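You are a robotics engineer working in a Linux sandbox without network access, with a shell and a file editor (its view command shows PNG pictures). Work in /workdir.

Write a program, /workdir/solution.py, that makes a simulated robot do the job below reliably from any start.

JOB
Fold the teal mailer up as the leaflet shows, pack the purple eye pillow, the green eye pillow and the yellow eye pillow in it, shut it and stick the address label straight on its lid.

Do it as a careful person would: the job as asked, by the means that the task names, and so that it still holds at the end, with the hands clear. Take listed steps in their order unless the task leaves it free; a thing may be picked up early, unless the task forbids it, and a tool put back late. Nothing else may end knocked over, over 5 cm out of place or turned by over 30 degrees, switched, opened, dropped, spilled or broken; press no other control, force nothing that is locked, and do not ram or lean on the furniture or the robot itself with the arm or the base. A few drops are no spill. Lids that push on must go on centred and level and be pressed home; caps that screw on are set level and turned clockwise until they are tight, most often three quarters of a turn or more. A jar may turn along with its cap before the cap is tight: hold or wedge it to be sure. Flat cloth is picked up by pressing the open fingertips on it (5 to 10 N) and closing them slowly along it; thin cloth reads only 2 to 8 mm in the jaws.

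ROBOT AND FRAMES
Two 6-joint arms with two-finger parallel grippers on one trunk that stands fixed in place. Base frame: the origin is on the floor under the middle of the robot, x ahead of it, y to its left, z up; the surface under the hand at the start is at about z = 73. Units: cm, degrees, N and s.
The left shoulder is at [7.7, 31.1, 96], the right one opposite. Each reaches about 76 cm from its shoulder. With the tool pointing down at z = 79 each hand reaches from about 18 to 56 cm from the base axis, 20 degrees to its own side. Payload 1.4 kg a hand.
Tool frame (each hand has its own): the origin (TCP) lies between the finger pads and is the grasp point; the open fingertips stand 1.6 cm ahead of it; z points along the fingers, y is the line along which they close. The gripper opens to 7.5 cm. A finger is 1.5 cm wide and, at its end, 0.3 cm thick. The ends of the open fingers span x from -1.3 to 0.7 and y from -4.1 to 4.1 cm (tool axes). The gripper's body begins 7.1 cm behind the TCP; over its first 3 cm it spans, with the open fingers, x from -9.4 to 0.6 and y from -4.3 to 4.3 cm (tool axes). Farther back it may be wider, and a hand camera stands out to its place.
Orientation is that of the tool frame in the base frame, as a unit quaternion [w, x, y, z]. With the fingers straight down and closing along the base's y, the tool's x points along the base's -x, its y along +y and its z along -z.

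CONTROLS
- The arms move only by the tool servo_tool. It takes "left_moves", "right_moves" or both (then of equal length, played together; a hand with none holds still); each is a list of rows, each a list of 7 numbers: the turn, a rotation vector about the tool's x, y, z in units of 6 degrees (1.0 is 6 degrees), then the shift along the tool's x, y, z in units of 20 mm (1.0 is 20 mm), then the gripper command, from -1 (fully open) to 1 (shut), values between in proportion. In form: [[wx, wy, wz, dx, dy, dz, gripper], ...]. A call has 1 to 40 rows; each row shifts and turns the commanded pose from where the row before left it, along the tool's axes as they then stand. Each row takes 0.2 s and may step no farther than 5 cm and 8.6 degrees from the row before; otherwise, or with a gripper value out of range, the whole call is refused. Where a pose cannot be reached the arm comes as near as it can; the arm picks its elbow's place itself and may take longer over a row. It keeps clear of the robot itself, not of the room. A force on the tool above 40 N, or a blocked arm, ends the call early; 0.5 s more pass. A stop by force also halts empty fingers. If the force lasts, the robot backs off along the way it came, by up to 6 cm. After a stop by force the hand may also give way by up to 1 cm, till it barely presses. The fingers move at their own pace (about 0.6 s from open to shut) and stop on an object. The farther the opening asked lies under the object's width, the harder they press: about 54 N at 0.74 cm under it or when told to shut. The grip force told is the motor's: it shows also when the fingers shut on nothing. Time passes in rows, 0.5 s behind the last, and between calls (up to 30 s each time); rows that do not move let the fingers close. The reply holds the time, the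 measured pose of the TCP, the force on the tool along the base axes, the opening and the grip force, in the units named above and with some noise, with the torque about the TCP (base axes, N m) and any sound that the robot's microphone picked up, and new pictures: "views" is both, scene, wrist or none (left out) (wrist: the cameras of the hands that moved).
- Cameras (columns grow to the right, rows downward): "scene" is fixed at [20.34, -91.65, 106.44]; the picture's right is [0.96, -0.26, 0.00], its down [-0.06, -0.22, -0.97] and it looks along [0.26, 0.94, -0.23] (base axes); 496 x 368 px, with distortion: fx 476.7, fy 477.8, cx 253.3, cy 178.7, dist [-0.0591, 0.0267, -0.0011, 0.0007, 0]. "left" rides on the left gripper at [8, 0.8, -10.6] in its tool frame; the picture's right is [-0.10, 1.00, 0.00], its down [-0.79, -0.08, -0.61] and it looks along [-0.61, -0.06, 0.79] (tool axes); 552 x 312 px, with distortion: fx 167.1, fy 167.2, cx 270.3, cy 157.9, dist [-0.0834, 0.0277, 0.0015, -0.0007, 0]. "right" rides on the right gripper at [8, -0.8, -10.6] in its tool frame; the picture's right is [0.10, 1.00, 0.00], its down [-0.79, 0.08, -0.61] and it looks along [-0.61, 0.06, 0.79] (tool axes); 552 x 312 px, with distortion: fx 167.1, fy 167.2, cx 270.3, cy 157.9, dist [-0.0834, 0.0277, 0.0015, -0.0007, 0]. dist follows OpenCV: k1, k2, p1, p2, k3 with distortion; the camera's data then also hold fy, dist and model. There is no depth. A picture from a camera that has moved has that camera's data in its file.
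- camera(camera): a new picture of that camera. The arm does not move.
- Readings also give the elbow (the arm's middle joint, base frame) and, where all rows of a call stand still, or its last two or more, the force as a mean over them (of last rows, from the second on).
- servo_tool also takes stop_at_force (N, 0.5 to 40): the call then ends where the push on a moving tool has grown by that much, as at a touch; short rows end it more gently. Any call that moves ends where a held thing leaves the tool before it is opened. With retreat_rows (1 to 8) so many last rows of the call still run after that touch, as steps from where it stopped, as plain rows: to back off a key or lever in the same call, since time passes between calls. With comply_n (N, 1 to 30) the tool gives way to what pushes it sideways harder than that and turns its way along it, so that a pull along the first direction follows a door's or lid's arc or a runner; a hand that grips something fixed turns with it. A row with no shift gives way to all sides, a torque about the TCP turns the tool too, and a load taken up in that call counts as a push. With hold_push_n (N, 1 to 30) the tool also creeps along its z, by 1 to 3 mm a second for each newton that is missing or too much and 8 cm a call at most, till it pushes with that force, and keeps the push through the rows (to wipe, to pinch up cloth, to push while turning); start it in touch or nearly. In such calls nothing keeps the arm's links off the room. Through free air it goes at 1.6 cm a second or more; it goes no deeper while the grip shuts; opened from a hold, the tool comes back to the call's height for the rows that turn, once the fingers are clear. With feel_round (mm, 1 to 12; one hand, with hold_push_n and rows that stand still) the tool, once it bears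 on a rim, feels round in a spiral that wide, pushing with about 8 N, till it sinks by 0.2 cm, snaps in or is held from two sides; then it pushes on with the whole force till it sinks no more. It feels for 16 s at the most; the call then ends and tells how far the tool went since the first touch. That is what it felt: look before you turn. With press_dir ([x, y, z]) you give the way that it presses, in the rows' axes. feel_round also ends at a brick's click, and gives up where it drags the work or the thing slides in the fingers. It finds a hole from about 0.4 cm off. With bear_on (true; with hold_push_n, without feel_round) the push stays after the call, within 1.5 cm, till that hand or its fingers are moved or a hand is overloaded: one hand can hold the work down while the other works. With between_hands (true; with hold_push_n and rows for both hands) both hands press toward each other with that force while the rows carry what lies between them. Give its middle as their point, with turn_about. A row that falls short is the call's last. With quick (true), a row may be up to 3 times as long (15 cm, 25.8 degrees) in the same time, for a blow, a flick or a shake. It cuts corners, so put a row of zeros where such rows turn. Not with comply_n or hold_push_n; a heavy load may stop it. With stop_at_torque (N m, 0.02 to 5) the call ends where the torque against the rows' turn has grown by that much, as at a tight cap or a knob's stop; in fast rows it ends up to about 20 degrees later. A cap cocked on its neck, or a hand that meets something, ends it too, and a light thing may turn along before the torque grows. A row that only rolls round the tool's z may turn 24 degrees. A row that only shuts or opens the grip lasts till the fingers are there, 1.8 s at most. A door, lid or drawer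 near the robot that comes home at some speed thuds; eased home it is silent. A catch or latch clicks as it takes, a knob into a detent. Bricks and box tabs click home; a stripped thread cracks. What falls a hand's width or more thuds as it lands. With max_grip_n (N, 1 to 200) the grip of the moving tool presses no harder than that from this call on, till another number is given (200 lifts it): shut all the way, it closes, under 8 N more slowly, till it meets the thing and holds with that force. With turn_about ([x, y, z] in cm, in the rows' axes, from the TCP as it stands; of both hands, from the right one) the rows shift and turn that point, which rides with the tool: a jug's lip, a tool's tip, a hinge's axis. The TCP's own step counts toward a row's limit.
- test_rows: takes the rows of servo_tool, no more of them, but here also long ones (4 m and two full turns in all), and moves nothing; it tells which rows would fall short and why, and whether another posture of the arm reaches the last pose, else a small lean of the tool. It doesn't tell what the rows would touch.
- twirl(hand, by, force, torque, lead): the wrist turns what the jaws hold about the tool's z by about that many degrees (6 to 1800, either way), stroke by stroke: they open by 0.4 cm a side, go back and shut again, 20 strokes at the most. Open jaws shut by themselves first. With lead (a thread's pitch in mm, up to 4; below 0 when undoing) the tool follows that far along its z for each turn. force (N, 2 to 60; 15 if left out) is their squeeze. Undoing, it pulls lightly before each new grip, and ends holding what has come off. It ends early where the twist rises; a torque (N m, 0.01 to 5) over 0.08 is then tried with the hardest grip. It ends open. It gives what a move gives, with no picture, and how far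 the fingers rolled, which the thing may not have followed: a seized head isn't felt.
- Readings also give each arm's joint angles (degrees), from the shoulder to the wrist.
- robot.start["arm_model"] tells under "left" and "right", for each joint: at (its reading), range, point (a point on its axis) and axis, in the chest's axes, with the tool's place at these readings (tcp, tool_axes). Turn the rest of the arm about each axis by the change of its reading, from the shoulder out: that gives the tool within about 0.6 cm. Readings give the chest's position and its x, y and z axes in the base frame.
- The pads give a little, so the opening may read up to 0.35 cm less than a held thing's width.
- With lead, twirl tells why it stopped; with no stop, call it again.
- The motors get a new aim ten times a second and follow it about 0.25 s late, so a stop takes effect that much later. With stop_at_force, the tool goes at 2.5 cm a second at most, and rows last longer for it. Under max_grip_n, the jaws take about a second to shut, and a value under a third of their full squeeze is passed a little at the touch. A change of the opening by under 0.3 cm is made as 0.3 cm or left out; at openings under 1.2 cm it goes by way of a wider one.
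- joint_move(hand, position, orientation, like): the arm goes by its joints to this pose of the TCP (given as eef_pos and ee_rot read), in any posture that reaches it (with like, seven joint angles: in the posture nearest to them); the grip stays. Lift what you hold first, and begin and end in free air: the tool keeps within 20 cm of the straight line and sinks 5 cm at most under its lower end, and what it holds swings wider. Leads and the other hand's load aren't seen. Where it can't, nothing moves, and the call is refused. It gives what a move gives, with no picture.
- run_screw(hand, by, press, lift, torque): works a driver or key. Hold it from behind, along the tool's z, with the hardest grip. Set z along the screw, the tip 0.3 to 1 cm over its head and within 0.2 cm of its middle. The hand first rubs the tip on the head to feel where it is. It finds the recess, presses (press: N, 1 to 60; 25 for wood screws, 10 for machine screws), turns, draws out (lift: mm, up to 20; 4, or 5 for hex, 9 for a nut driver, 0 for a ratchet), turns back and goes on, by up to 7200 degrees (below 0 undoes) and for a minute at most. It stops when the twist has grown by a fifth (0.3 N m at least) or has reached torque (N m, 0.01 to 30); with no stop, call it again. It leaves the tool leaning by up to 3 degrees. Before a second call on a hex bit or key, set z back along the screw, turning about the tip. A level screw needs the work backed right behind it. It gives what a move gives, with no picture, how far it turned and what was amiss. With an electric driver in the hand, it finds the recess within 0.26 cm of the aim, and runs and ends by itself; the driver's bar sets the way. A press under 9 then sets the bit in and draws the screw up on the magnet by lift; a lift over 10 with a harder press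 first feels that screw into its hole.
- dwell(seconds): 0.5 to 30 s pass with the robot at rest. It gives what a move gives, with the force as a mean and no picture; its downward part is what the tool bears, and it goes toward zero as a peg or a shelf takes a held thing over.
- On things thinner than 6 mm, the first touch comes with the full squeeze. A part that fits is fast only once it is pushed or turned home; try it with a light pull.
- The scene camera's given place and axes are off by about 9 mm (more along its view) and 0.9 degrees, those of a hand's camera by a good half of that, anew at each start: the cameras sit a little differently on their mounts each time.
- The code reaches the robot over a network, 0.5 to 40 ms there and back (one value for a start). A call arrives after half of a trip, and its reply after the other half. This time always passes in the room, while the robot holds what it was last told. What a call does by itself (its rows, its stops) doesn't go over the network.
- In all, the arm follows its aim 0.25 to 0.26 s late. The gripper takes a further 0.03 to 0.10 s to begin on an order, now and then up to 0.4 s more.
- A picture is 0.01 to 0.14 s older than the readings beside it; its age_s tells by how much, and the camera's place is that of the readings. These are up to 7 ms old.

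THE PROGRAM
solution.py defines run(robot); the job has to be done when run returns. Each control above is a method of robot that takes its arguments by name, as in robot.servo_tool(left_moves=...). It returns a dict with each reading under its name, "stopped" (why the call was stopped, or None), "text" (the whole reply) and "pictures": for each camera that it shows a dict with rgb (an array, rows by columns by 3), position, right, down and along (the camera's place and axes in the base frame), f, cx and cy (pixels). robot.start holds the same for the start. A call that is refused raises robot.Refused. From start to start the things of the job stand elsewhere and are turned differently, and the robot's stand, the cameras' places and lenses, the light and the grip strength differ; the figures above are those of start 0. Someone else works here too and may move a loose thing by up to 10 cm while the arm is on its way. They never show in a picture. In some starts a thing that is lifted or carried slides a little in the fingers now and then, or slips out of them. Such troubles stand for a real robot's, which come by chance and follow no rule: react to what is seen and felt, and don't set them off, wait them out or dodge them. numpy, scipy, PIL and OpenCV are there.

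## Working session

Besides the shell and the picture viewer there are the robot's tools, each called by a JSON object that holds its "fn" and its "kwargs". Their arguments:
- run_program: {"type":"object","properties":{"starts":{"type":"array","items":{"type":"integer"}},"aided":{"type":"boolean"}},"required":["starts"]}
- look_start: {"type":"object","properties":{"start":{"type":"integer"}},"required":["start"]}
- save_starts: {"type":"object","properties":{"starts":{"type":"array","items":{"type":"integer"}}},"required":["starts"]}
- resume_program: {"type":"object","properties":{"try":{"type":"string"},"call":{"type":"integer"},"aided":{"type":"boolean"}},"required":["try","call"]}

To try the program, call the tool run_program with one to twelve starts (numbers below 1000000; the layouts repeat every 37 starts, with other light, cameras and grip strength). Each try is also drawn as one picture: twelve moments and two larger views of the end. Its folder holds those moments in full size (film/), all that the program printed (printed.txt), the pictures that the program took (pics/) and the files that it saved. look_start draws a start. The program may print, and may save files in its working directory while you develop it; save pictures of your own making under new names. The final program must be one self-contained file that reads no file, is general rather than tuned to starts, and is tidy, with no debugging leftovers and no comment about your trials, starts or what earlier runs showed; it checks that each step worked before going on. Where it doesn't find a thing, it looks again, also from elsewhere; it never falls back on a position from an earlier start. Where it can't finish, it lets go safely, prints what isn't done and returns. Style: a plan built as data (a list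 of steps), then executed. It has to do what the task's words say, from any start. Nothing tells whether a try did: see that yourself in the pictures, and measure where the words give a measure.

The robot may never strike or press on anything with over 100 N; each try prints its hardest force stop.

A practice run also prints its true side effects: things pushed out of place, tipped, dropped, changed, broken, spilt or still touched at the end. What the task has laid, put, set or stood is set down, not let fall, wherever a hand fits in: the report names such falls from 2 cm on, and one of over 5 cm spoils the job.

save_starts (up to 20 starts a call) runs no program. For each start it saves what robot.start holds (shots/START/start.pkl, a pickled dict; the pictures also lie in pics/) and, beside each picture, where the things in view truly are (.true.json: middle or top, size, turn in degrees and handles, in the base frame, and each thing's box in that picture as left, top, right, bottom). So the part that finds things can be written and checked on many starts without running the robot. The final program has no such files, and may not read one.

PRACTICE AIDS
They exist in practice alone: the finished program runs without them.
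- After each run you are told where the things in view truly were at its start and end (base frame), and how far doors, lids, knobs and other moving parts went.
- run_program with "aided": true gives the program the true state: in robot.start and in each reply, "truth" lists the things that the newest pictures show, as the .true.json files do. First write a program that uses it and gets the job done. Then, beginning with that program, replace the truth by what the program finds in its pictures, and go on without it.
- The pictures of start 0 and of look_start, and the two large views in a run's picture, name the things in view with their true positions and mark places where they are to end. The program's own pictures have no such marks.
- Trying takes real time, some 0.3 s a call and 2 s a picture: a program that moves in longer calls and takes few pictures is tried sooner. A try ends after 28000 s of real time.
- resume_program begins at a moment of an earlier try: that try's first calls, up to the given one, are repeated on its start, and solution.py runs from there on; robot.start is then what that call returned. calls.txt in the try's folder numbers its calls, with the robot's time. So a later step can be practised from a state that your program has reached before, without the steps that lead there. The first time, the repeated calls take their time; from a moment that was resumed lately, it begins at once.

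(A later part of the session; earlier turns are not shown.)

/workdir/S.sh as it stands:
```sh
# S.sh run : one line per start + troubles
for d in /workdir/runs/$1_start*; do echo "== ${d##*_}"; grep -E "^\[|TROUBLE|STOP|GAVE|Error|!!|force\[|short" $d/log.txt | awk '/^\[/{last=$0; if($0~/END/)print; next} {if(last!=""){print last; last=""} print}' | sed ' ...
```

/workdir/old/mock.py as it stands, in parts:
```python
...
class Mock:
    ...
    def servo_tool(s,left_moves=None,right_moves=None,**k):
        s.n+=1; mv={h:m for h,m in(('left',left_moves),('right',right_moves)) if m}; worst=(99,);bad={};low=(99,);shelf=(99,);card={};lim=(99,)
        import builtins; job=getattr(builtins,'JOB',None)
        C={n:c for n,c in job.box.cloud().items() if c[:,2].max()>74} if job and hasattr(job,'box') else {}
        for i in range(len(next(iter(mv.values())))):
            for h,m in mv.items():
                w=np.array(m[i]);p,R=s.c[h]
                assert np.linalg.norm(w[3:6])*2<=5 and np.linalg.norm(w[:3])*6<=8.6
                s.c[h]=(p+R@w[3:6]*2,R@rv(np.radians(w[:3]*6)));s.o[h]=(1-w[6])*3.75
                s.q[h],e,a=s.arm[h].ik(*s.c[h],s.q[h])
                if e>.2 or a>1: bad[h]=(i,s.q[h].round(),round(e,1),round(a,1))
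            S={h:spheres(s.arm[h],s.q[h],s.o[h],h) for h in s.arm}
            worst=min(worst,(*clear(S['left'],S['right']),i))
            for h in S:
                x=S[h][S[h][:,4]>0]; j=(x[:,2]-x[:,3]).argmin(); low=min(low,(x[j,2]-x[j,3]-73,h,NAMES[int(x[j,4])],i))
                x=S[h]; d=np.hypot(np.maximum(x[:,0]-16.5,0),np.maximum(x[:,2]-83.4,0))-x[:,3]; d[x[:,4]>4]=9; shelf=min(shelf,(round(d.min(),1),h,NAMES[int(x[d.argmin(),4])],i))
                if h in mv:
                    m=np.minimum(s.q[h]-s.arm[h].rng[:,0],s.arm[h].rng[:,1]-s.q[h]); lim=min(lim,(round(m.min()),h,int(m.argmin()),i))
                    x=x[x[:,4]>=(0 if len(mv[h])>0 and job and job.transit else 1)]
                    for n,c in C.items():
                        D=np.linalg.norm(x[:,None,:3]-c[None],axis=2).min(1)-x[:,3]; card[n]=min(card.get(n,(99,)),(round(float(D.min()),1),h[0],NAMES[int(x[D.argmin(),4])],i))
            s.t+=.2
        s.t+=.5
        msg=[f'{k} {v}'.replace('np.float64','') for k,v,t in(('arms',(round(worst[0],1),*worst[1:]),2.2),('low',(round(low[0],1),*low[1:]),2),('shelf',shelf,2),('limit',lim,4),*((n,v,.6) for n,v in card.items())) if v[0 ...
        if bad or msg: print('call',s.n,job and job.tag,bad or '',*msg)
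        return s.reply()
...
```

{"fn": "run_program", "kwargs": {"starts": [3,4,7,9,10,11,13,14,16,17], "aided": true}}

```text
start 3: the program ran to its end; ended at 1004 s after 683 calls; force stops 0; side effects: order label is still touched; picture: runs/097_start3/film.png
truly, at the start (base frame, cm): teal mailer middle [34.8, -10.9, 73.1], turned -100.0 degrees; eye pillow middle [26.4, 17.5, 73.9], turned 16.0 degrees; teal mailer inside top [35.2, -10.9, 73.3], turned -100.0 degrees; eye pillow middle [40.4, 30.9, 73.9], turned -179.0 degrees; eye pillow middle [56.2, 21.0, 73.9], turned -171.0 degrees; address label middle [48.4, -39.2, 80.5], turned -93.0 degrees; teal mailer front wall middle [25.0, -9.1, 73.1], turned to 0.0 degrees (shut 90.0, open 0.0); foam insert middle [36.7, 43.5, 75.3], turned -89.0 degrees; teal mailer back wall middle [44.5, -12.6, 73.1], turned to -0.0 degrees (shut 90.0, open 0.0); teal mailer right outer wall middle [32.3, -24.7, 73.1], turned to 0.0 degrees (shut 90.0, open 0.0); teal mailer right front ear middle [22.8, -22.5, 73.1], turned to -0.0 degrees (shut 90.0, open 0.0); teal mailer left outer wall middle [37.2, 3.0, 73.1], turned to 0.0 degrees (shut 90.0, open 0.0); teal mailer left front ear middle [27.5, 4.1, 73.1], turned to -0.0 degrees (shut 90.0, open 0.0); teal mailer right wall top middle [31.7, -28.3, 73.1], turned to 0.0 degrees (shut 90.0, open 0.0); gift tray middle [36.7, 62.0, 75.1], turned -90.0 degrees; teal mailer right back ear middle [42.1, -25.8, 73.1], turned to 0.0 degrees (shut 90.0, open 0.0)
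truly, at the end (base frame, cm): address label middle [42.0, -15.8, 85.1], turned -177.0 degrees; teal mailer lid middle [45.9, 3.3, 79.4], turned to 90.9 degrees (shut 90.0, open 0.0); teal mailer right wall top middle [48.2, -7.0, 79.7], turned to 85.1 degrees (shut 90.0, open 0.0); teal mailer back wall middle [52.3, 4.7, 76.4], turned to 91.2 degrees (shut 90.0, open 0.0); teal mailer right inner wall middle [48.2, -6.6, 76.5], turned to 94.3 degrees (shut 90.0, open 0.0); teal mailer tuck flap middle [39.7, 1.8, 76.3], turned to 88.7 degrees (shut 90.0, open 0.0); teal mailer front wall middle [39.4, 1.8, 76.4], turned to 89.2 degrees (shut 90.0, open 0.0); teal mailer right outer wall middle [48.3, -7.3, 76.4], turned to 89.6 degrees (shut 90.0, open 0.0); teal mailer left wall top middle [43.6, 13.5, 79.7], turned to 88.5 degrees (shut 90.0, open 0.0); teal mailer left inner wall middle [43.7, 13.2, 76.5], turned to 90.9 degrees (shut 90.0, open 0.0); teal mailer left outer wall middle [43.5, 13.9, 76.4], turned to 89.6 degrees (shut 90.0, open 0.0); label feeder middle [52.3, -39.4, 76.7], turned -93.0 degrees; mailer leaflet middle [79.1, -12.0, 86.3], turned -90.0 degrees; greeting card middle [56.5, 43.0, 76.6], turned -69.0 degrees
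truly, parts that move: teal mailer front wall turns from 90 (shut) to 0 (open) degrees: 0 at the start, 0 to 89.5 on the way, 89.2 at the end; teal mailer back wall turns from 90 (shut) to 0 (open) degrees: -0 at the start, -0.1 to 149.6 on the way, 91.2 at the end; teal mailer right outer wall turns from 90 (shut) to 0 (open) degrees: 0 at the start, -0.1 to 90.5 on the way, 89.6 at the end; teal mailer right front ear turns from 90 (shut) to 0 (open) degrees: -0 at the start, -0.1 to 164.3 on the way, 89.6 at the end; teal mailer left outer wall turns from 90 (shut) to 0 (open) degrees: 0 at the start, 0 to 90.4 on the way, 89.6 at the end; teal mailer left front ear turns from 90 (shut) to 0 (open) degrees: -0 at the start, -0 to 164.3 on the way, 89.6 at the end; teal mailer right wall top turns from 90 (shut) to 0 (open) degrees: 0 at the start, -2.2 to 89.2 on the way, 85.1 at the end; teal mailer right back ear turns from 90 (shut) to 0 (open) degrees: 0 at the start, -12.8 to 171.2 on the way, 89.6 at the end
gave up: stick the label on

start 4: the program ran to its end; ended at 523 s after 360 calls; force stops 0; side effects: order box right side is still touched; order box right inner is still touched; order box right roll is still touched; picture: runs/097_start4/film.png
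truly, at the start (base frame, cm): teal mailer middle [40.0, -2.2, 73.1], turned -62.0 degrees; eye pillow middle [32.9, 31.2, 73.9], turned -14.0 degrees; teal mailer inside top [40.4, -2.0, 73.3], turned -62.0 degrees; eye pillow middle [44.0, 31.5, 73.9], turned -24.0 degrees; eye pillow middle [58.8, 30.9, 73.9], turned 99.0 degrees; address label middle [52.5, -35.7, 80.5], turned -58.0 degrees; teal mailer front wall middle [31.3, -6.7, 73.1], turned to 0.0 degrees (shut 90.0, open 0.0); teal mailer left inner wall middle [30.2, 16.6, 73.1], turned to 0.0 degrees (shut 90.0, open 0.0); teal mailer left wall top middle [31.9, 13.5, 73.1], turned to 0.0 degrees (shut 90.0, open 0.0); teal mailer left outer wall middle [33.5, 10.3, 73.1], turned to 0.0 degrees (shut 90.0, open 0.0); teal mailer left back ear middle [42.5, 14.3, 73.1], turned to 0.0 degrees (shut 90.0, open 0.0); teal mailer right front ear middle [37.6, -18.6, 73.1], turned to -0.0 degrees (shut 90.0, open 0.0); teal mailer left front ear middle [25.1, 5.3, 73.1], turned to -0.0 degrees (shut 90.0, open 0.0); teal mailer right outer wall middle [46.6, -14.7, 73.1], turned to 0.0 degrees (shut 90.0, open 0.0); teal mailer left lid wing middle [52.0, 17.8, 73.1], turned to 0.0 degrees (shut 90.0, open 0.0); teal mailer right wall top middle [48.2, -17.8, 73.1], turned to 0.0 degrees (shut 90.0, open 0.0)
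truly, at the end (base frame, cm): teal mailer middle [38.0, -15.7, 95.4], turned -65.0 degrees; eye pillow middle [37.2, 44.3, 73.9], turned -90.0 degrees; teal mailer inside top [38.2, -15.5, 95.1], turned -65.0 degrees; eye pillow middle [48.8, 40.3, 73.9], turned -179.0 degrees; eye pillow middle [36.6, 36.4, 73.9], turned 91.0 degrees; address label middle [52.5, -35.7, 80.5], turned -58.0 degrees; teal mailer right outer wall middle [45.0, -24.5, 93.9], turned to 89.2 degrees (shut 90.0, open 0.0); teal mailer right inner wall middle [44.9, -22.8, 94.9], turned to 108.0 degrees (shut 90.0, open 0.0); teal mailer right wall top middle [47.7, -23.7, 96.0], turned to 48.6 degrees (shut 90.0, open 0.0); teal mailer right front ear middle [43.3, -26.1, 97.3], turned to 89.4 degrees (shut 90.0, open 0.0); teal mailer right lid wing middle [57.2, -19.5, 92.2], turned to -6.9 degrees (shut 90.0, open 0.0); teal mailer back wall middle [43.7, -11.7, 91.8], turned to 81.7 degrees (shut 90.0, open 0.0); teal mailer front wall middle [37.4, -18.5, 102.6], turned to 81.6 degrees (shut 90.0, open 0.0); teal mailer lid middle [52.0, -9.2, 96.1], turned to -1.9 degrees (shut 90.0, open 0.0); teal mailer left back ear middle [38.1, -3.7, 97.5], turned to 82.0 degrees (shut 90.0, open 0.0); label feeder middle [55.7, -33.7, 76.7], turned -58.0 degrees
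truly, parts that move: teal mailer front wall turns from 90 (shut) to 0 (open) degrees: 0 at the start, 0 to 86.6 on the way, 81.6 at the end; teal mailer left inner wall turns from 90 (shut) to 0 (open) degrees: 0 at the start, 0 to 0.9 on the way, 0.9 at the end; teal mailer left wall top turns from 90 (shut) to 0 (open) degrees: 0 at the start, 0 to 1.1 on the way, 1.1 at the end; teal mailer left outer wall turns from 90 (shut) to 0 (open) degrees: 0 at the start, -0.6 to 2.4 on the way, 2.4 at the end; teal mailer left back ear turns from 90 (shut) to 0 (open) degrees: 0 at the start, -27.9 to 158.2 on the way, 82 at the end; teal mailer right front ear turns from 90 (shut) to 0 (open) degrees: -0 at the start, -0.4 to 165.1 on the way, 89.4 at the end; teal mailer left front ear turns from 90 (shut) to 0 (open) degrees: -0 at the start, -0 to 163.5 on the way, 82.8 at the end; teal mailer right outer wall turns from 90 (shut) to 0 (open) degrees: 0 at the start, -0.3 to 90.5 on the way, 89.2 at the end
gave up: fold the front and the right side

start 7: the program ran to its end; ended at 712 s after 504 calls; force stops 0; side effects: order box left front ear is still touched; order box left back ear is still touched; picture: runs/097_start7/film.png
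truly, at the start (base frame, cm): teal mailer middle [32.4, 4.1, 73.1], turned -83.0 degrees; eye pillow middle [28.4, 36.7, 73.9], turned 146.0 degrees; teal mailer inside top [32.8, 4.2, 73.3], turned -83.0 degrees; eye pillow middle [40.8, 33.3, 73.9], turned 5.0 degrees; eye pillow middle [58.0, 38.2, 73.9], turned -165.0 degrees; address label middle [55.4, -29.8, 80.5], turned -69.0 degrees; teal mailer front wall middle [22.6, 2.9, 73.1], turned to 0.0 degrees (shut 90.0, open 0.0); teal mailer right front ear middle [24.4, -10.5, 73.1], turned to -0.0 degrees (shut 90.0, open 0.0); teal mailer left inner wall middle [29.7, 25.2, 73.1], turned to 0.0 degrees (shut 90.0, open 0.0); teal mailer right outer wall middle [34.2, -9.9, 73.1], turned to 0.0 degrees (shut 90.0, open 0.0); teal mailer left wall top middle [30.1, 21.7, 73.1], turned to 0.0 degrees (shut 90.0, open 0.0); teal mailer back wall middle [42.2, 5.4, 73.1], turned to -0.0 degrees (shut 90.0, open 0.0); teal mailer left front ear middle [20.9, 16.3, 73.1], turned to -0.0 degrees (shut 90.0, open 0.0); teal mailer right wall top middle [34.6, -13.4, 73.1], turned to 0.0 degrees (shut 90.0, open 0.0); foam insert middle [36.7, 53.5, 75.3], turned -89.0 degrees; teal mailer left outer wall middle [30.6, 18.1, 73.1], turned to 0.0 degrees (shut 90.0, open 0.0)
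truly, at the end (base frame, cm): teal mailer middle [41.0, 6.0, 73.2], turned -93.0 degrees; eye pillow middle [36.5, 44.2, 73.9], turned 90.0 degrees; teal mailer inside top [41.4, 5.9, 73.3], turned -93.0 degrees; eye pillow middle [36.6, 36.5, 73.9], turned 90.0 degrees; eye pillow middle [58.0, 38.2, 73.9], turned -165.0 degrees; address label middle [55.4, -29.8, 80.5], turned -69.0 degrees; teal mailer left front ear middle [37.6, 16.7, 76.5], turned to 89.0 degrees (shut 90.0, open 0.0); teal mailer left outer wall middle [41.6, 20.1, 73.2], turned to 0.3 degrees (shut 90.0, open 0.0); teal mailer left back ear middle [45.0, 16.3, 76.2], turned to 89.1 degrees (shut 90.0, open 0.0); teal mailer left wall top middle [41.8, 23.6, 73.2], turned to 0.0 degrees (shut 90.0, open 0.0); teal mailer right lid wing middle [46.7, -6.4, 86.3], turned to -5.4 degrees (shut 90.0, open 0.0); teal mailer right front ear middle [36.6, -4.4, 76.5], turned to 89.1 degrees (shut 90.0, open 0.0); teal mailer left inner wall middle [41.9, 27.2, 73.2], turned to -0.0 degrees (shut 90.0, open 0.0); teal mailer front wall middle [34.1, 6.3, 76.4], turned to 85.6 degrees (shut 90.0, open 0.0); teal mailer left lid wing middle [46.9, 17.8, 86.2], turned to 15.8 degrees (shut 90.0, open 0.0); teal mailer back wall middle [47.5, 5.7, 76.4], turned to 92.0 degrees (shut 90.0, open 0.0)
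truly, parts that move: teal mailer front wall turns from 90 (shut) to 0 (open) degrees: 0 at the start, 0 to 86.9 on the way, 85.6 at the end; teal mailer right front ear turns from 90 (shut) to 0 (open) degrees: -0 at the start, -0.1 to 169.7 on the way, 89.1 at the end; teal mailer left inner wall turns from 90 (shut) to 0 (open) degrees: 0 at the start, -0.3 to 0.1 on the way, -0 at the end; teal mailer right outer wall turns from 90 (shut) to 0 (open) degrees: 0 at the start, -0.3 to 7.4 on the way, -0.1 at the end; teal mailer left wall top turns from 90 (shut) to 0 (open) degrees: 0 at the start, -0.2 to 0.2 on the way, 0 at the end; teal mailer back wall turns from 90 (shut) to 0 (open) degrees: -0 at the start, -0.1 to 149.6 on the way, 92 at the end; teal mailer left front ear turns from 90 (shut) to 0 (open) degrees: -0 at the start, -0 to 164.9 on the way, 89 at the end; teal mailer right wall top turns from 90 (shut) to 0 (open) degrees: 0 at the start, -2.2 to 11.6 on the way, 1.1 at the end
gave up: fold the front and the right side

start 9: the program ran to its end; ended at 896 s after 617 calls; force stops 0; side effects: order label is still touched; picture: runs/097_start9/film.png
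truly, at the start (base frame, cm): teal mailer middle [39.8, -2.5, 73.1], turned -108.0 degrees; eye pillow middle [31.1, 26.7, 73.9], turned 9.0 degrees; teal mailer inside top [40.2, -2.6, 73.3], turned -108.0 degrees; eye pillow middle [46.9, 26.0, 73.9], turned 91.0 degrees; eye pillow middle [62.6, 20.0, 73.9], turned -7.0 degrees; address label middle [51.0, -43.6, 80.5], turned -61.0 degrees; teal mailer right front ear middle [26.3, -12.3, 73.1], turned to -0.0 degrees (shut 90.0, open 0.0); teal mailer right outer wall middle [35.4, -15.9, 73.1], turned to 0.0 degrees (shut 90.0, open 0.0); teal mailer right wall top middle [34.3, -19.3, 73.1], turned to 0.0 degrees (shut 90.0, open 0.0); teal mailer right inner wall middle [33.2, -22.7, 73.1], turned to 0.0 degrees (shut 90.0, open 0.0); teal mailer front wall middle [30.4, 0.6, 73.1], turned to 0.0 degrees (shut 90.0, open 0.0); teal mailer right back ear middle [44.9, -18.4, 73.1], turned to 0.0 degrees (shut 90.0, open 0.0); foam insert middle [41.7, 48.5, 75.3], turned -89.0 degrees; teal mailer back wall middle [49.2, -5.6, 73.1], turned to -0.0 degrees (shut 90.0, open 0.0); teal mailer left front ear middle [34.7, 13.3, 73.1], turned to -0.0 degrees (shut 90.0, open 0.0); teal mailer right lid wing middle [54.9, -20.2, 73.1], turned to 0.0 degrees (shut 90.0, open 0.0)
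truly, at the end (base frame, cm): address label middle [49.5, -46.7, 83.5], turned -54.0 degrees; label feeder middle [54.4, -41.8, 76.7], turned -61.0 degrees; teal mailer left wall top middle [43.6, 11.1, 79.7], turned to 89.7 degrees (shut 90.0, open 0.0); teal mailer left outer wall middle [43.6, 11.4, 76.4], turned to 89.6 degrees (shut 90.0, open 0.0); cheek plate middle [51.7, -59.6, 76.4], turned -90.0 degrees; cheek plate middle [51.7, -63.2, 76.4], turned -90.0 degrees; guide rod middle [38.4, -63.0, 75.0], turned -90.0 degrees; teal mailer front wall middle [39.3, -0.6, 76.4], turned to 89.3 degrees (shut 90.0, open 0.0); teal mailer lid middle [45.9, 0.8, 79.4], turned to 90.9 degrees (shut 90.0, open 0.0); cheek holder middle [51.7, -65.0, 73.7], turned -90.0 degrees; cheek plate middle [51.7, -66.8, 76.4], turned 90.0 degrees; bar holder middle [35.7, -63.0, 74.0], turned -90.0 degrees; tear bar middle [33.5, -63.0, 75.4], turned -90.0 degrees; cheek plate middle [51.7, -70.4, 76.4], turned -90.0 degrees; teal mailer right wall top middle [48.0, -9.5, 79.7], turned to 79.8 degrees (shut 90.0, open 0.0); teal mailer right inner wall middle [48.0, -9.1, 76.6], turned to 99.5 degrees (shut 90.0, open 0.0)
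truly, parts that move: teal mailer right front ear turns from 90 (shut) to 0 (open) degrees: -0 at the start, -0.4 to 164 on the way, 89.6 at the end; teal mailer right outer wall turns from 90 (shut) to 0 (open) degrees: 0 at the start, -0.1 to 90.5 on the way, 89.7 at the end; teal mailer right wall top turns from 90 (shut) to 0 (open) degrees: 0 at the start, -2.4 to 83 on the way, 79.8 at the end; teal mailer right inner wall turns from 90 (shut) to 0 (open) degrees: 0 at the start, 0 to 138.3 on the way, 99.5 at the end; teal mailer front wall turns from 90 (shut) to 0 (open) degrees: 0 at the start, 0 to 89.5 on the way, 89.3 at the end; teal mailer right back ear turns from 90 (shut) to 0 (open) degrees: 0 at the start, -21.9 to 170.4 on the way, 89.6 at the end; teal mailer back wall turns from 90 (shut) to 0 (open) degrees: -0 at the start, -0.1 to 150.3 on the way, 91.2 at the end; teal mailer left front ear turns from 90 (shut) to 0 (open) degrees: -0 at the start, -0 to 170.1 on the way, 89.6 at the end
gave up: take the label

start 10: the program ran to its end; ended at 833 s after 591 calls; force stops 0; side effects: order box left front ear is still touched; order box left back ear is still touched; picture: runs/097_start10/film.png
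truly, at the start (base frame, cm): teal mailer middle [39.3, -5.0, 73.1], turned -81.0 degrees; eye pillow middle [32.2, 33.5, 73.9], turned 117.0 degrees; teal mailer inside top [39.7, -5.0, 73.3], turned -81.0 degrees; eye pillow middle [46.6, 35.2, 73.9], turned 22.0 degrees; eye pillow middle [61.9, 36.8, 73.9], turned -173.0 degrees; address label middle [56.3, -25.7, 80.5], turned -108.0 degrees; tear bar middle [33.5, -58.0, 75.4], turned -90.0 degrees; guide rod middle [38.4, -58.0, 75.0], turned -90.0 degrees; bar holder middle [35.7, -58.0, 74.0], turned -90.0 degrees; teal mailer right inner wall middle [42.7, -26.0, 73.1], turned to 0.0 degrees (shut 90.0, open 0.0); teal mailer right front ear middle [31.8, -19.9, 73.1], turned to -0.0 degrees (shut 90.0, open 0.0); foam insert middle [41.7, 53.5, 75.3], turned -89.0 degrees; teal mailer right wall top middle [42.1, -22.5, 73.1], turned to 0.0 degrees (shut 90.0, open 0.0); cheek plate middle [51.7, -54.6, 76.4], turned -90.0 degrees; cheek plate middle [51.7, -58.2, 76.4], turned -90.0 degrees; teal mailer right outer wall middle [41.5, -18.9, 73.1], turned to 0.0 degrees (shut 90.0, open 0.0)
truly, at the end (base frame, cm): teal mailer middle [38.6, 8.0, 73.2], turned -90.0 degrees; eye pillow middle [31.4, 35.1, 73.9], turned 113.0 degrees; eye pillow middle [46.3, 37.7, 73.9], turned 90.0 degrees; eye pillow middle [61.9, 36.8, 73.9], turned -173.0 degrees; address label middle [56.3, -25.7, 80.5], turned -108.0 degrees; teal mailer left back ear middle [42.2, 18.6, 76.2], turned to 89.8 degrees (shut 90.0, open 0.0); teal mailer left front ear middle [34.8, 18.5, 76.4], turned to 89.8 degrees (shut 90.0, open 0.0); teal mailer left outer wall middle [38.6, 22.1, 73.2], turned to 0.9 degrees (shut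 90.0, open 0.0); teal mailer right wall top middle [38.6, -2.5, 79.7], turned to 88.7 degrees (shut 90.0, open 0.0); teal mailer left wall top middle [38.6, 25.7, 73.2], turned to -0.0 degrees (shut 90.0, open 0.0); teal mailer right front ear middle [34.8, -2.5, 76.5], turned to 89.6 degrees (shut 90.0, open 0.0); teal mailer right inner wall middle [38.6, -2.1, 76.5], turned to 90.7 degrees (shut 90.0, open 0.0); teal mailer right outer wall middle [38.6, -2.8, 76.5], turned to 89.6 degrees (shut 90.0, open 0.0); teal mailer right lid wing middle [45.9, -4.0, 86.3], turned to -1.1 degrees (shut 90.0, open 0.0); teal mailer left inner wall middle [38.6, 29.3, 73.3], turned to -0.0 degrees (shut 90.0, open 0.0); teal mailer back wall middle [45.2, 8.1, 76.5], turned to 91.2 degrees (shut 90.0, open 0.0)
truly, parts that move: teal mailer right inner wall turns from 90 (shut) to 0 (open) degrees: 0 at the start, 0 to 144 on the way, 90.7 at the end; teal mailer right front ear turns from 90 (shut) to 0 (open) degrees: -0 at the start, -0 to 166.9 on the way, 89.6 at the end; teal mailer right wall top turns from 90 (shut) to 0 (open) degrees: 0 at the start, -10.4 to 90 on the way, 88.7 at the end; teal mailer right outer wall turns from 90 (shut) to 0 (open) degrees: 0 at the start, -0.1 to 90.9 on the way, 89.6 at the end; teal mailer left inner wall turns from 90 (shut) to 0 (open) degrees: 0 at the start, -0.1 to 0 on the way, -0 at the end; teal mailer left wall top turns from 90 (shut) to 0 (open) degrees: 0 at the start, -0.2 to 0 on the way, -0 at the end; teal mailer left outer wall turns from 90 (shut) to 0 (open) degrees: 0 at the start, -0.1 to 1 on the way, 0.9 at the end; teal mailer left front ear turns from 90 (shut) to 0 (open) degrees: -0 at the start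, -0 to 166 on the way, 89.8 at the end
gave up: fold the front and the right side

start 11: the program ran to its end; ended at 830 s after 586 calls; force stops 0; side effects: order box left front ear is still touched; order box left back ear is still touched; picture: runs/097_start11/film.png
truly, at the start (base frame, cm): teal mailer middle [36.5, 5.3, 73.1], turned -59.0 degrees; eye pillow middle [27.5, 36.7, 73.9], turned -70.0 degrees; teal mailer inside top [36.9, 5.5, 73.3], turned -59.0 degrees; eye pillow middle [38.9, 34.5, 73.9], turned -6.0 degrees; eye pillow middle [53.2, 37.7, 73.9], turned -135.0 degrees; address label middle [45.9, -37.3, 80.5], turned -55.0 degrees; teal mailer front wall middle [28.0, 0.3, 73.1], turned to 0.0 degrees (shut 90.0, open 0.0); teal mailer right front ear middle [35.0, -11.3, 73.1], turned to -0.0 degrees (shut 90.0, open 0.0); teal mailer left front ear middle [21.2, 11.9, 73.1], turned to -0.0 degrees (shut 90.0, open 0.0); teal mailer right outer wall middle [43.7, -6.8, 73.1], turned to 0.0 degrees (shut 90.0, open 0.0); teal mailer right wall top middle [45.6, -9.9, 73.1], turned to 0.0 degrees (shut 90.0, open 0.0); teal mailer left wall top middle [27.5, 20.5, 73.1], turned to 0.0 degrees (shut 90.0, open 0.0); teal mailer left inner wall middle [25.6, 23.5, 73.1], turned to 0.0 degrees (shut 90.0, open 0.0); teal mailer left outer wall middle [29.3, 17.4, 73.1], turned to 0.0 degrees (shut 90.0, open 0.0); teal mailer left back ear middle [38.0, 21.9, 73.1], turned to 0.0 degrees (shut 90.0, open 0.0); teal mailer back wall middle [45.0, 10.4, 73.1], turned to -0.0 degrees (shut 90.0, open 0.0)
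truly, at the end (base frame, cm): teal mailer middle [41.3, 7.2, 73.1], turned -87.0 degrees; eye pillow middle [27.5, 36.7, 73.9], turned -70.0 degrees; eye pillow middle [40.8, 42.2, 73.9], turned 180.0 degrees; eye pillow middle [49.9, 39.9, 73.9], turned 180.0 degrees; address label middle [45.9, -37.3, 80.5], turned -55.0 degrees; teal mailer left front ear middle [37.1, 17.6, 76.2], turned to 87.7 degrees (shut 90.0, open 0.0); teal mailer left back ear middle [44.3, 18.0, 76.2], turned to 88.2 degrees (shut 90.0, open 0.0); teal mailer left outer wall middle [40.5, 21.3, 73.2], turned to 0.4 degrees (shut 90.0, open 0.0); teal mailer right inner wall middle [42.0, -4.2, 79.6], turned to 77.4 degrees (shut 90.0, open 0.0); teal mailer right lid wing middle [46.1, -2.5, 86.3], turned to 83.4 degrees (shut 90.0, open 0.0); teal mailer left wall top middle [40.3, 24.8, 73.2], turned to -0.0 degrees (shut 90.0, open 0.0); teal mailer right wall top middle [42.2, -7.4, 78.8], turned to 39.6 degrees (shut 90.0, open 0.0); teal mailer right front ear middle [38.4, -3.5, 76.2], turned to 89.2 degrees (shut 90.0, open 0.0); teal mailer right outer wall middle [42.1, -5.5, 75.8], turned to 54.0 degrees (shut 90.0, open 0.0); teal mailer left inner wall middle [40.1, 28.4, 73.2], turned to -0.1 degrees (shut 90.0, open 0.0); teal mailer front wall middle [34.8, 6.8, 76.4], turned to 91.3 degrees (shut 90.0, open 0.0)
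truly, parts that move: teal mailer front wall turns from 90 (shut) to 0 (open) degrees: 0 at the start, 0 to 91.9 on the way, 91.3 at the end; teal mailer right front ear turns from 90 (shut) to 0 (open) degrees: -0 at the start, -0.6 to 170.2 on the way, 89.2 at the end; teal mailer left front ear turns from 90 (shut) to 0 (open) degrees: -0 at the start, -0 to 164.2 on the way, 87.7 at the end; teal mailer right outer wall turns from 90 (shut) to 0 (open) degrees: 0 at the start, -0.1 to 90.6 on the way, 54 at the end; teal mailer right wall top turns from 90 (shut) to 0 (open) degrees: 0 at the start, -16.8 to 70.4 on the way, 39.6 at the end; teal mailer left wall top turns from 90 (shut) to 0 (open) degrees: 0 at the start, -0.2 to 0.1 on the way, -0 at the end; teal mailer left inner wall turns from 90 (shut) to 0 (open) degrees: 0 at the start, -0.3 to 0 on the way, -0.1 at the end; teal mailer left outer wall turns from 90 (shut) to 0 (open) degrees: 0 at the start, 0 to 0.8 on the way, 0.4 at the end
gave up: fold the front and the right side

start 13: the program ran to its end; ended at 214 s after 154 calls; force stops 0; side effects: none; picture: runs/097_start13/film.png
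truly, at the start (base frame, cm): teal mailer middle [37.0, -2.6, 73.1], turned -97.0 degrees; eye pillow middle [27.6, 24.1, 73.9], turned -179.0 degrees; teal mailer inside top [37.4, -2.7, 73.3], turned -97.0 degrees; eye pillow middle [56.9, 20.0, 73.9], turned 16.0 degrees; eye pillow middle [44.4, 24.0, 73.9], turned 70.0 degrees; address label middle [45.3, -45.7, 80.5], turned -53.0 degrees; teal mailer right outer wall middle [35.3, -16.6, 73.1], turned to 0.0 degrees (shut 90.0, open 0.0); teal mailer right wall top middle [34.9, -20.2, 73.1], turned to 0.0 degrees (shut 90.0, open 0.0); teal mailer right inner wall middle [34.4, -23.7, 73.1], turned to 0.0 degrees (shut 90.0, open 0.0); teal mailer right back ear middle [45.1, -17.2, 73.1], turned to 0.0 degrees (shut 90.0, open 0.0); teal mailer right front ear middle [25.7, -14.9, 73.1], turned to -0.0 degrees (shut 90.0, open 0.0); teal mailer back wall middle [46.8, -3.8, 73.1], turned to -0.0 degrees (shut 90.0, open 0.0); teal mailer front wall middle [27.2, -1.4, 73.1], turned to 0.0 degrees (shut 90.0, open 0.0); teal mailer left front ear middle [28.9, 11.9, 73.1], turned to -0.0 degrees (shut 90.0, open 0.0); teal mailer right lid wing middle [55.2, -17.0, 73.1], turned to 0.0 degrees (shut 90.0, open 0.0); teal mailer left inner wall middle [39.5, 18.4, 73.1], turned to -0.0 degrees (shut 90.0, open 0.0)
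truly, at the end (base frame, cm): teal mailer middle [37.6, -1.7, 73.2], turned -90.0 degrees; eye pillow middle [43.8, 34.0, 73.9], turned -91.0 degrees; teal mailer inside top [38.0, -1.7, 73.3], turned -90.0 degrees; eye pillow middle [56.8, 21.1, 73.9], turned 13.0 degrees; eye pillow middle [55.1, 34.3, 74.8], turned 0.0 degrees; address label middle [45.3, -45.7, 80.5], turned -53.0 degrees; teal mailer left lid wing middle [57.5, 10.3, 73.2], turned to 0.2 degrees (shut 90.0, open 0.0); teal mailer left back ear middle [47.5, 11.7, 73.2], turned to 0.1 degrees (shut 90.0, open 0.0); teal mailer lid middle [57.2, -1.9, 73.1], turned to 0.0 degrees (shut 90.0, open 0.0); teal mailer back wall middle [47.5, -1.8, 73.2], turned to -0.0 degrees (shut 90.0, open 0.0); teal mailer right front ear middle [27.7, -15.1, 73.2], turned to 0.0 degrees (shut 90.0, open 0.0); teal mailer tuck flap middle [66.6, -1.9, 73.2], turned to 0.1 degrees (shut 90.0, open 0.0); teal mailer right inner wall middle [37.4, -22.4, 74.9], turned to 31.7 degrees (shut 90.0, open 0.0); teal mailer right wall top middle [37.4, -19.4, 73.2], turned to 1.2 degrees (shut 90.0, open 0.0); teal mailer right outer wall middle [37.5, -15.8, 73.2], turned to 0.1 degrees (shut 90.0, open 0.0); teal mailer left outer wall middle [37.7, 12.4, 73.2], turned to 0.0 degrees (shut 90.0, open 0.0)
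truly, parts that move: teal mailer right outer wall turns from 90 (shut) to 0 (open) degrees: 0 at the start, -0.1 to 0.1 on the way, 0.1 at the end; teal mailer right wall top turns from 90 (shut) to 0 (open) degrees: 0 at the start, -1.9 to 5.1 on the way, 1.2 at the end; teal mailer right inner wall turns from 90 (shut) to 0 (open) degrees: 0 at the start, 0 to 60.4 on the way, 31.7 at the end; teal mailer right back ear turns from 90 (shut) to 0 (open) degrees: 0 at the start, 0 to 0 on the way, 0 at the end; teal mailer right front ear turns from 90 (shut) to 0 (open) degrees: -0 at the start, -0 to -0 on the way, 0 at the end; teal mailer back wall turns from 90 (shut) to 0 (open) degrees: -0 at the start, -0.1 to -0 on the way, -0 at the end; teal mailer front wall turns from 90 (shut) to 0 (open) degrees: 0 at the start, 0 to 0.1 on the way, 0.1 at the end; teal mailer left front ear turns from 90 (shut) to 0 (open) degrees: -0 at the start, -0 to -0 on the way, 0 at the end
gave up: raise the back wall

start 14: the program ran to its end; ended at 659 s after 475 calls; force stops 1, the hardest at 40 N; side effects: order box front is still touched; order box right front ear is still touched; order box left front ear is still touched; order box left back ear is still touched; picture: runs/097_start14/film.png
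truly, at the start (base frame, cm): teal mailer middle [43.4, -1.7, 73.1], turned -124.0 degrees; eye pillow middle [34.2, 34.3, 73.9], turned -34.0 degrees; teal mailer inside top [43.7, -2.0, 73.3], turned -124.0 degrees; eye pillow middle [57.4, 36.8, 73.9], turned 136.0 degrees; eye pillow middle [68.7, 22.3, 73.9], turned 37.0 degrees; address label middle [51.5, -42.4, 80.5], turned -81.0 degrees; teal mailer left front ear middle [42.9, 14.9, 73.1], turned to -0.0 degrees (shut 90.0, open 0.0); teal mailer right front ear middle [27.7, -7.4, 73.1], turned to -0.0 degrees (shut 90.0, open 0.0); teal mailer front wall middle [35.2, 3.8, 73.1], turned to 0.0 degrees (shut 90.0, open 0.0); teal mailer right wall top middle [33.4, -16.4, 73.1], turned to 0.0 degrees (shut 90.0, open 0.0); teal mailer right outer wall middle [35.4, -13.4, 73.1], turned to 0.0 degrees (shut 90.0, open 0.0); teal mailer right inner wall middle [31.4, -19.3, 73.1], turned to 0.0 degrees (shut 90.0, open 0.0); teal mailer left outer wall middle [51.3, 9.9, 73.1], turned to 0.0 degrees (shut 90.0, open 0.0); teal mailer left wall top middle [53.3, 12.9, 73.1], turned to 0.0 degrees (shut 90.0, open 0.0); teal mailer left inner wall middle [55.3, 15.8, 73.1], turned to 0.0 degrees (shut 90.0, open 0.0); foam insert middle [41.7, 48.5, 75.3], turned -89.0 degrees
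truly, at the end (base frame, cm): teal mailer middle [44.0, -8.0, 73.2], turned -98.0 degrees; eye pillow middle [34.2, 34.3, 73.9], turned -34.0 degrees; eye pillow middle [57.4, 36.8, 73.9], turned 136.0 degrees; eye pillow middle [68.7, 22.3, 73.9], turned 37.0 degrees; address label middle [51.5, -42.4, 80.5], turned -81.0 degrees; teal mailer left front ear middle [41.6, 2.9, 76.5], turned to 90.0 degrees (shut 90.0, open 0.0); teal mailer left outer wall middle [45.9, 5.9, 73.2], turned to 0.0 degrees (shut 90.0, open 0.0); teal mailer left back ear middle [49.0, 1.9, 76.2], turned to 90.0 degrees (shut 90.0, open 0.0); teal mailer right front ear middle [38.1, -19.5, 76.4], turned to 57.5 degrees (shut 90.0, open 0.0); teal mailer left wall top middle [46.4, 9.5, 73.2], turned to -0.0 degrees (shut 90.0, open 0.0); teal mailer front wall middle [37.2, -7.1, 76.4], turned to 86.4 degrees (shut 90.0, open 0.0); teal mailer right outer wall middle [42.1, -22.0, 73.2], turned to 0.1 degrees (shut 90.0, open 0.0); teal mailer right back ear middle [46.2, -19.1, 76.2], turned to 87.2 degrees (shut 90.0, open 0.0); teal mailer left inner wall middle [46.8, 13.0, 73.2], turned to -0.0 degrees (shut 90.0, open 0.0); teal mailer right wall top middle [41.7, -25.6, 73.2], turned to 0.4 degrees (shut 90.0, open 0.0); teal mailer back wall middle [50.5, -8.9, 76.4], turned to 91.3 degrees (shut 90.0, open 0.0)
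truly, parts that move: teal mailer left front ear turns from 90 (shut) to 0 (open) degrees: -0 at the start, -0 to 165.5 on the way, 90 at the end; teal mailer right front ear turns from 90 (shut) to 0 (open) degrees: -0 at the start, -0.4 to 166.8 on the way, 57.5 at the end; teal mailer front wall turns from 90 (shut) to 0 (open) degrees: 0 at the start, 0 to 87.8 on the way, 86.4 at the end; teal mailer right wall top turns from 90 (shut) to 0 (open) degrees: 0 at the start, -4.6 to 10.2 on the way, 0.4 at the end; teal mailer right outer wall turns from 90 (shut) to 0 (open) degrees: 0 at the start, -0.9 to 6.1 on the way, 0.1 at the end; teal mailer right inner wall turns from 90 (shut) to 0 (open) degrees: 0 at the start, 0 to 100.8 on the way, 64.8 at the end; teal mailer left outer wall turns from 90 (shut) to 0 (open) degrees: 0 at the start, 0 to 0.4 on the way, 0 at the end; teal mailer left wall top turns from 90 (shut) to 0 (open) degrees: 0 at the start, 0 to 0 on the way, -0 at the end
gave up: fold the front and the right side

start 16: the program ran to its end; ended at 142 s after 100 calls; force stops 0; side effects: gf block tipped; gf card tipped; gf block was pushed out of place; picture: runs/097_start16/film.png
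truly, at the start (base frame, cm): teal mailer middle [31.7, -3.7, 73.1], turned -119.0 degrees; eye pillow middle [25.3, 25.6, 73.9], turned -19.0 degrees; teal mailer inside top [32.0, -3.9, 73.3], turned -119.0 degrees; eye pillow middle [38.6, 28.1, 73.9], turned -151.0 degrees; eye pillow middle [54.5, 23.6, 73.9], turned -142.0 degrees; address label middle [50.6, -38.9, 80.5], turned -115.0 degrees; teal mailer right back ear middle [33.8, -20.3, 73.1], turned to 0.0 degrees (shut 90.0, open 0.0); teal mailer back wall middle [40.4, -8.5, 73.1], turned to -0.0 degrees (shut 90.0, open 0.0); teal mailer left front ear middle [29.6, 12.8, 73.1], turned to -0.0 degrees (shut 90.0, open 0.0); teal mailer left inner wall middle [41.9, 14.9, 73.1], turned to 0.0 degrees (shut 90.0, open 0.0); teal mailer right lid wing middle [43.2, -23.9, 73.1], turned to 0.0 degrees (shut 90.0, open 0.0); teal mailer right outer wall middle [24.9, -16.1, 73.1], turned to 0.0 degrees (shut 90.0, open 0.0); teal mailer left wall top middle [40.2, 11.8, 73.1], turned to 0.0 degrees (shut 90.0, open 0.0); teal mailer lid middle [48.9, -13.2, 73.1], turned to -0.0 degrees (shut 90.0, open 0.0); teal mailer right wall top middle [23.2, -19.2, 73.1], turned to 0.0 degrees (shut 90.0, open 0.0); teal mailer left outer wall middle [38.5, 8.6, 73.1], turned to 0.0 degrees (shut 90.0, open 0.0)
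truly, at the end (base frame, cm): teal mailer middle [31.7, -3.7, 73.1], turned -119.0 degrees; eye pillow middle [47.6, 40.0, 75.7], turned 70.0 degrees; teal mailer inside top [32.0, -3.9, 73.3], turned -119.0 degrees; eye pillow middle [38.6, 28.1, 73.9], turned -151.0 degrees; eye pillow middle [54.5, 23.6, 73.9], turned -142.0 degrees; address label middle [50.6, -38.9, 80.5], turned -115.0 degrees; teal mailer left front ear middle [29.6, 12.8, 73.1], turned to -0.0 degrees (shut 90.0, open 0.0); teal mailer right front ear middle [16.6, -10.9, 73.1], turned to -0.0 degrees (shut 90.0, open 0.0); teal mailer left wall top middle [40.2, 11.8, 73.1], turned to 0.0 degrees (shut 90.0, open 0.0); teal mailer left inner wall middle [41.9, 14.9, 73.1], turned to 0.0 degrees (shut 90.0, open 0.0); teal mailer right wall top middle [23.2, -19.2, 73.1], turned to 0.0 degrees (shut 90.0, open 0.0); teal mailer right inner wall middle [21.5, -22.3, 73.1], turned to 0.0 degrees (shut 90.0, open 0.0); teal mailer left outer wall middle [38.5, 8.6, 73.1], turned to 0.0 degrees (shut 90.0, open 0.0); teal mailer right outer wall middle [24.9, -16.1, 73.1], turned to 0.0 degrees (shut 90.0, open 0.0); teal mailer front wall middle [23.0, 1.0, 73.1], turned to 0.0 degrees (shut 90.0, open 0.0); teal mailer right back ear middle [33.8, -20.3, 73.1], turned to 0.0 degrees (shut 90.0, open 0.0)
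truly, parts that move: teal mailer right back ear turns from 90 (shut) to 0 (open) degrees: 0 at the start, 0 to 0 on the way, 0 at the end; teal mailer back wall turns from 90 (shut) to 0 (open) degrees: -0 at the start, -0 to -0 on the way, -0 at the end; teal mailer left front ear turns from 90 (shut) to 0 (open) degrees: -0 at the start, -0 to -0 on the way, -0 at the end; teal mailer left inner wall turns from 90 (shut) to 0 (open) degrees: 0 at the start, 0 to 0 on the way, 0 at the end; teal mailer right lid wing turns from 90 (shut) to 0 (open) degrees: 0 at the start, 0 to 0 on the way, 0 at the end; teal mailer right outer wall turns from 90 (shut) to 0 (open) degrees: 0 at the start, 0 to 0 on the way, 0 at the end; teal mailer left wall top turns from 90 (shut) to 0 (open) degrees: 0 at the start, 0 to 0 on the way, 0 at the end; teal mailer lid turns from 90 (shut) to 0 (open) degrees: -0 at the start, -0 to -0 on the way, -0 at the end
gave up: clear the work place

start 17: the program ran to its end; ended at 320 s after 258 calls; force stops 0; side effects: gf block tipped; gf card tipped; gf block was pushed out of place; order label is still touched; picture: runs/097_start17/film.png
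truly, at the start (base frame, cm): teal mailer middle [29.9, -15.7, 73.1], turned -89.0 degrees; eye pillow middle [23.2, 19.6, 73.9], turned 179.0 degrees; teal mailer inside top [30.3, -15.7, 73.3], turned -89.0 degrees; eye pillow middle [34.4, 22.9, 73.9], turned -10.0 degrees; eye pillow middle [46.2, 10.9, 73.9], turned -34.0 degrees; address label middle [42.8, -38.1, 80.5], turned -121.0 degrees; teal mailer left inner wall middle [29.7, 5.5, 73.1], turned to 0.0 degrees (shut 90.0, open 0.0); teal mailer left wall top middle [29.7, 2.0, 73.1], turned to 0.0 degrees (shut 90.0, open 0.0); teal mailer left outer wall middle [29.8, -1.6, 73.1], turned to 0.0 degrees (shut 90.0, open 0.0); teal mailer left back ear middle [39.5, -2.1, 73.1], turned to 0.0 degrees (shut 90.0, open 0.0); teal mailer left front ear middle [20.0, -2.3, 73.1], turned to -0.0 degrees (shut 90.0, open 0.0); teal mailer left lid wing middle [49.6, -3.3, 73.1], turned to 0.0 degrees (shut 90.0, open 0.0); teal mailer back wall middle [39.8, -15.6, 73.1], turned to -0.0 degrees (shut 90.0, open 0.0); teal mailer front wall middle [20.0, -15.8, 73.1], turned to 0.0 degrees (shut 90.0, open 0.0); teal mailer right outer wall middle [30.1, -29.8, 73.1], turned to 0.0 degrees (shut 90.0, open 0.0); teal mailer right back ear middle [39.8, -29.1, 73.1], turned to 0.0 degrees (shut 90.0, open 0.0)
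truly, at the end (base frame, cm): teal mailer middle [29.9, -16.0, 73.1], turned -89.0 degrees; eye pillow middle [37.2, 34.3, 73.9], turned -93.0 degrees; teal mailer inside top [30.3, -16.0, 73.3], turned -89.0 degrees; eye pillow middle [47.5, 40.7, 75.7], turned 81.0 degrees; eye pillow middle [55.7, 26.0, 73.9], turned 179.0 degrees; address label middle [43.6, -34.6, 85.1], turned -116.0 degrees; teal mailer right inner wall middle [30.2, -37.2, 73.2], turned to 0.0 degrees (shut 90.0, open 0.0); teal mailer right wall top middle [30.1, -33.6, 73.2], turned to -0.1 degrees (shut 90.0, open 0.0); teal mailer right outer wall middle [30.1, -30.1, 73.2], turned to 0.0 degrees (shut 90.0, open 0.0); teal mailer right front ear middle [20.3, -29.6, 73.2], turned to 0.0 degrees (shut 90.0, open 0.0); teal mailer right back ear middle [39.8, -29.3, 73.2], turned to 0.0 degrees (shut 90.0, open 0.0); teal mailer left front ear middle [19.9, -2.6, 73.2], turned to 0.0 degrees (shut 90.0, open 0.0); label feeder middle [46.2, -40.1, 76.7], turned -121.0 degrees; teal mailer left inner wall middle [29.6, 5.3, 73.2], turned to 0.0 degrees (shut 90.0, open 0.0); teal mailer left wall top middle [29.6, 1.7, 73.2], turned to 0.0 degrees (shut 90.0, open 0.0); teal mailer left outer wall middle [29.7, -1.9, 73.2], turned to 0.0 degrees (shut 90.0, open 0.0)
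truly, parts that move: teal mailer left inner wall turns from 90 (shut) to 0 (open) degrees: 0 at the start, 0 to 0 on the way, 0 at the end; teal mailer left wall top turns from 90 (shut) to 0 (open) degrees: 0 at the start, 0 to 0 on the way, 0 at the end; teal mailer left outer wall turns from 90 (shut) to 0 (open) degrees: 0 at the start, 0 to 0 on the way, 0 at the end; teal mailer left back ear turns from 90 (shut) to 0 (open) degrees: 0 at the start, 0 to 0 on the way, 0 at the end; teal mailer left front ear turns from 90 (shut) to 0 (open) degrees: -0 at the start, -0 to -0 on the way, 0 at the end; teal mailer left lid wing turns from 90 (shut) to 0 (open) degrees: 0 at the start, 0 to 0 on the way, 0 at the end; teal mailer back wall turns from 90 (shut) to 0 (open) degrees: -0 at the start, -0 to -0 on the way, -0 at the end; teal mailer front wall turns from 90 (shut) to 0 (open) degrees: 0 at the start, 0 to 0 on the way, 0 at the end
gave up: lay the mailer straight
```

```bash
cd /workdir; sh S.sh 097; grep -h -E "LABEL|hold#" runs/097_*/log.txt | sed 's/np.float64//g; s/array//g; s/  */ /g'
```

```text
== start10
[279] t=429 6.7 lock_side right
 STOP row 13 (right hand): the held thing left the tool; the comm of 13
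 STOP row 11 (right hand): the held thing left the tool; the comm of 13
 TROUBLE the right side wall does not lock []
[388] t=564 6.7 lock_side right
 force[425] right [-2. 0. 30.]
 force[426] right [-2. -3. 31.]
 STOP row 6 (right hand): the held thing left the tool; the comma of 6
 !! heard: click, click
 STOP row 4 (right hand): the arm was blocked; the commanded pose of 4
 TROUBLE row 4 (right hand): the arm was blocked; the commanded pose is now the measured one [1.1, 1.1]
[505] t=720 6.7 lock_side right
 force[580] right [ 1. -0. 32.]
 force[581] right [ 1. -0. 32.]
 TROUBLE the right side wall does not lock []
GAVE UP 1142 s real
== start11
[116] t=195 3.1 raise_back
 STOP row 6 (left hand): the held thing left the tool; the comman of 12
[288] t=453 6.7 lock_side right
 TROUBLE the right side wall does not lock []
[408] t=602 6.7 lock_side right
 TROUBLE the right side wall does not lock []
[511] t=736 6.7 lock_side right
 force[576] right [-3. -4. 30.]
 TROUBLE the right side wall does not lock []
GAVE UP 1169 s real
== start13
[103] t=172 3.0 prise left left wing
 STOP row 7 (left hand): the arm was blocked (hand on something o of 7
 TROUBLE row 7 (left hand): the arm was blocked (hand on something outside); the commanded pose is now the measured one []
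[123] t=188 3.0 prise left left wing
 STOP row 7 (left hand): the arm was blocked (hand on something o of 7
 TROUBLE row 7 (left hand): the arm was blocked (hand on something outside); the commanded pose is now the measured one []
[141] t=203 3.0 prise left left wing
 STOP row 7 (left hand): the arm was blocked (hand on something o of 7
 TROUBLE row 7 (left hand): the arm was blocked (hand on something outside); the commanded pose is now the measured one []
GAVE UP 243 s real
== start14
[129] t=206 3.1 raise_back
 STOP row 8 (left hand): the held thing left the tool; the comman of 12
[297] t=450 6.7 lock_side right
 TROUBLE the right side wall does not lock []
[386] t=555 6.7 lock_side right
 TROUBLE the right side wall does not lock []
[461] t=643 6.4 hold_ears
 STOP row 4 (left hand): the force on the tool passed its limit a of 4
 TROUBLE row 4 (left hand):  40 N
GAVE UP 874 s real
== start16
[52] t=78 1.0 clear_pillows
 STOP row 1 (left hand): the held thing left the tool; the comman of 1
 TROUBLE the purple pillow keeps getting away []
 !! right hand out of reach, approached as far as the arm can: row 12 (row 12: the arm would meet the robot's body; short by 1.0 c
 TROUBLE a pose is out of reach []
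 !! right hand out of reach, approached as far as the arm can: row 1 (row 1: the arm would meet the robot's body; short by 0.8 cm 
 TROUBLE a pose is out of reach []
GAVE UP 168 s real
== start17
[83] t=154 2.0 prise right right inner
 TROUBLE the right inner panel stands at 1 degrees []
[144] t=212 2.0 prise right right inner
 TROUBLE the right inner panel stands at 1 degrees []
[204] t=269 2.0 prise right right inner
 TROUBLE the right inner panel stands at 1 degrees []
GAVE UP 370 s real
== start3
[248] t=395 6.7 lock_side right
 STOP row 13 (right hand): the held thing left the tool; the comm of 13
 STOP row 4 (right hand): the held thing left the tool; the comma of 6
 TROUBLE the right side wall does not lock []
[369] t=549 6.7 lock_side right
 STOP row 13 (right hand): the held thing left the tool; the comm of 13
 !! heard: click, click
[412] t=608 7.4 lock_side left
 !! heard: click, click
[591] t=885 14.0 take_label
 TROUBLE the label is not between the fingers [0.01]
[641] t=965 15.2 check_label
 TROUBLE the label is not to be seen on the lid []
[659] t=984 15.2 check_label
 TROUBLE the label is askew []
[677] t=1002 15.2 check_label
 TROUBLE the lid panel stands at 86 degrees []
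GAVE UP 1399 s real
== start4
[103] t=179 2.1 lay_straight
 TROUBLE the mailer has not followed the hand [0.22, 0.2]
[274] t=425 6.7 lock_side right
 STOP row 13 (right hand): the held thing left the tool; the comm of 13
 STOP row 4 (right hand): the arm was blocked; the commanded pose of 4
 TROUBLE row 4 (right hand): the arm was blocked; the commanded pose is now the measured one [1.34, 0.84]
 TROUBLE the mailer is not in sight [1.34, 0.84]
 TROUBLE the mailer is not in sight [1.34, 0.84]
GAVE UP 691 s real
== start7
[273] t=430 6.7 lock_side right
 TROUBLE the right side wall does not lock []
[368] t=550 6.7 lock_side right
 TROUBLE the right side wall does not lock []
[456] t=658 6.7 lock_side right
 TROUBLE the right side wall does not lock []
GAVE UP 984 s real
== start9
[332] t=494 6.7 lock_side right
 STOP row 6 (right hand): the held thing left the tool; the comma of 6
 STOP row 4 (right hand): the arm was blocked; the commanded pose of 4
 !! heard: click, click
 TROUBLE row 4 (right hand): the arm was blocked; the commanded pose is now the measured one [0.92, 0.92]
[383] t=554 7.4 lock_side left
 !! heard: click, click
[571] t=837 14.0 take_label
 TROUBLE the label is not between the fingers [0.01]
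[587] t=857 14.0 take_label
 TROUBLE the label is not between the fingers [0.01]
[604] t=879 14.0 take_label
 TROUBLE the label is not between the fingers [0.01]
GAVE UP 1096 s real
 hold#186 [ 0. -3.2 0. ] -> [ 0. -3.2 0. ] label {'yaw': -52.0, 'tilt': 35}
 LABEL#191 None true (([-22.7, -28.6, 10.2]), (77.3), 90, [84.7, 94.8])
 LABEL#200 (([ -7.3, -18.6, 0. ]), (-25.0)) true (([ -8.1, -15.6, 5. ]), (79.2), 105, [79.9, 90.3])
 LABEL#208 (([ -7.3, -18.6, -0. ]), (-25.0)) true (([ -8. , -15.5, 4.9]), (79.1), 105, [79.9, 90.3])
```

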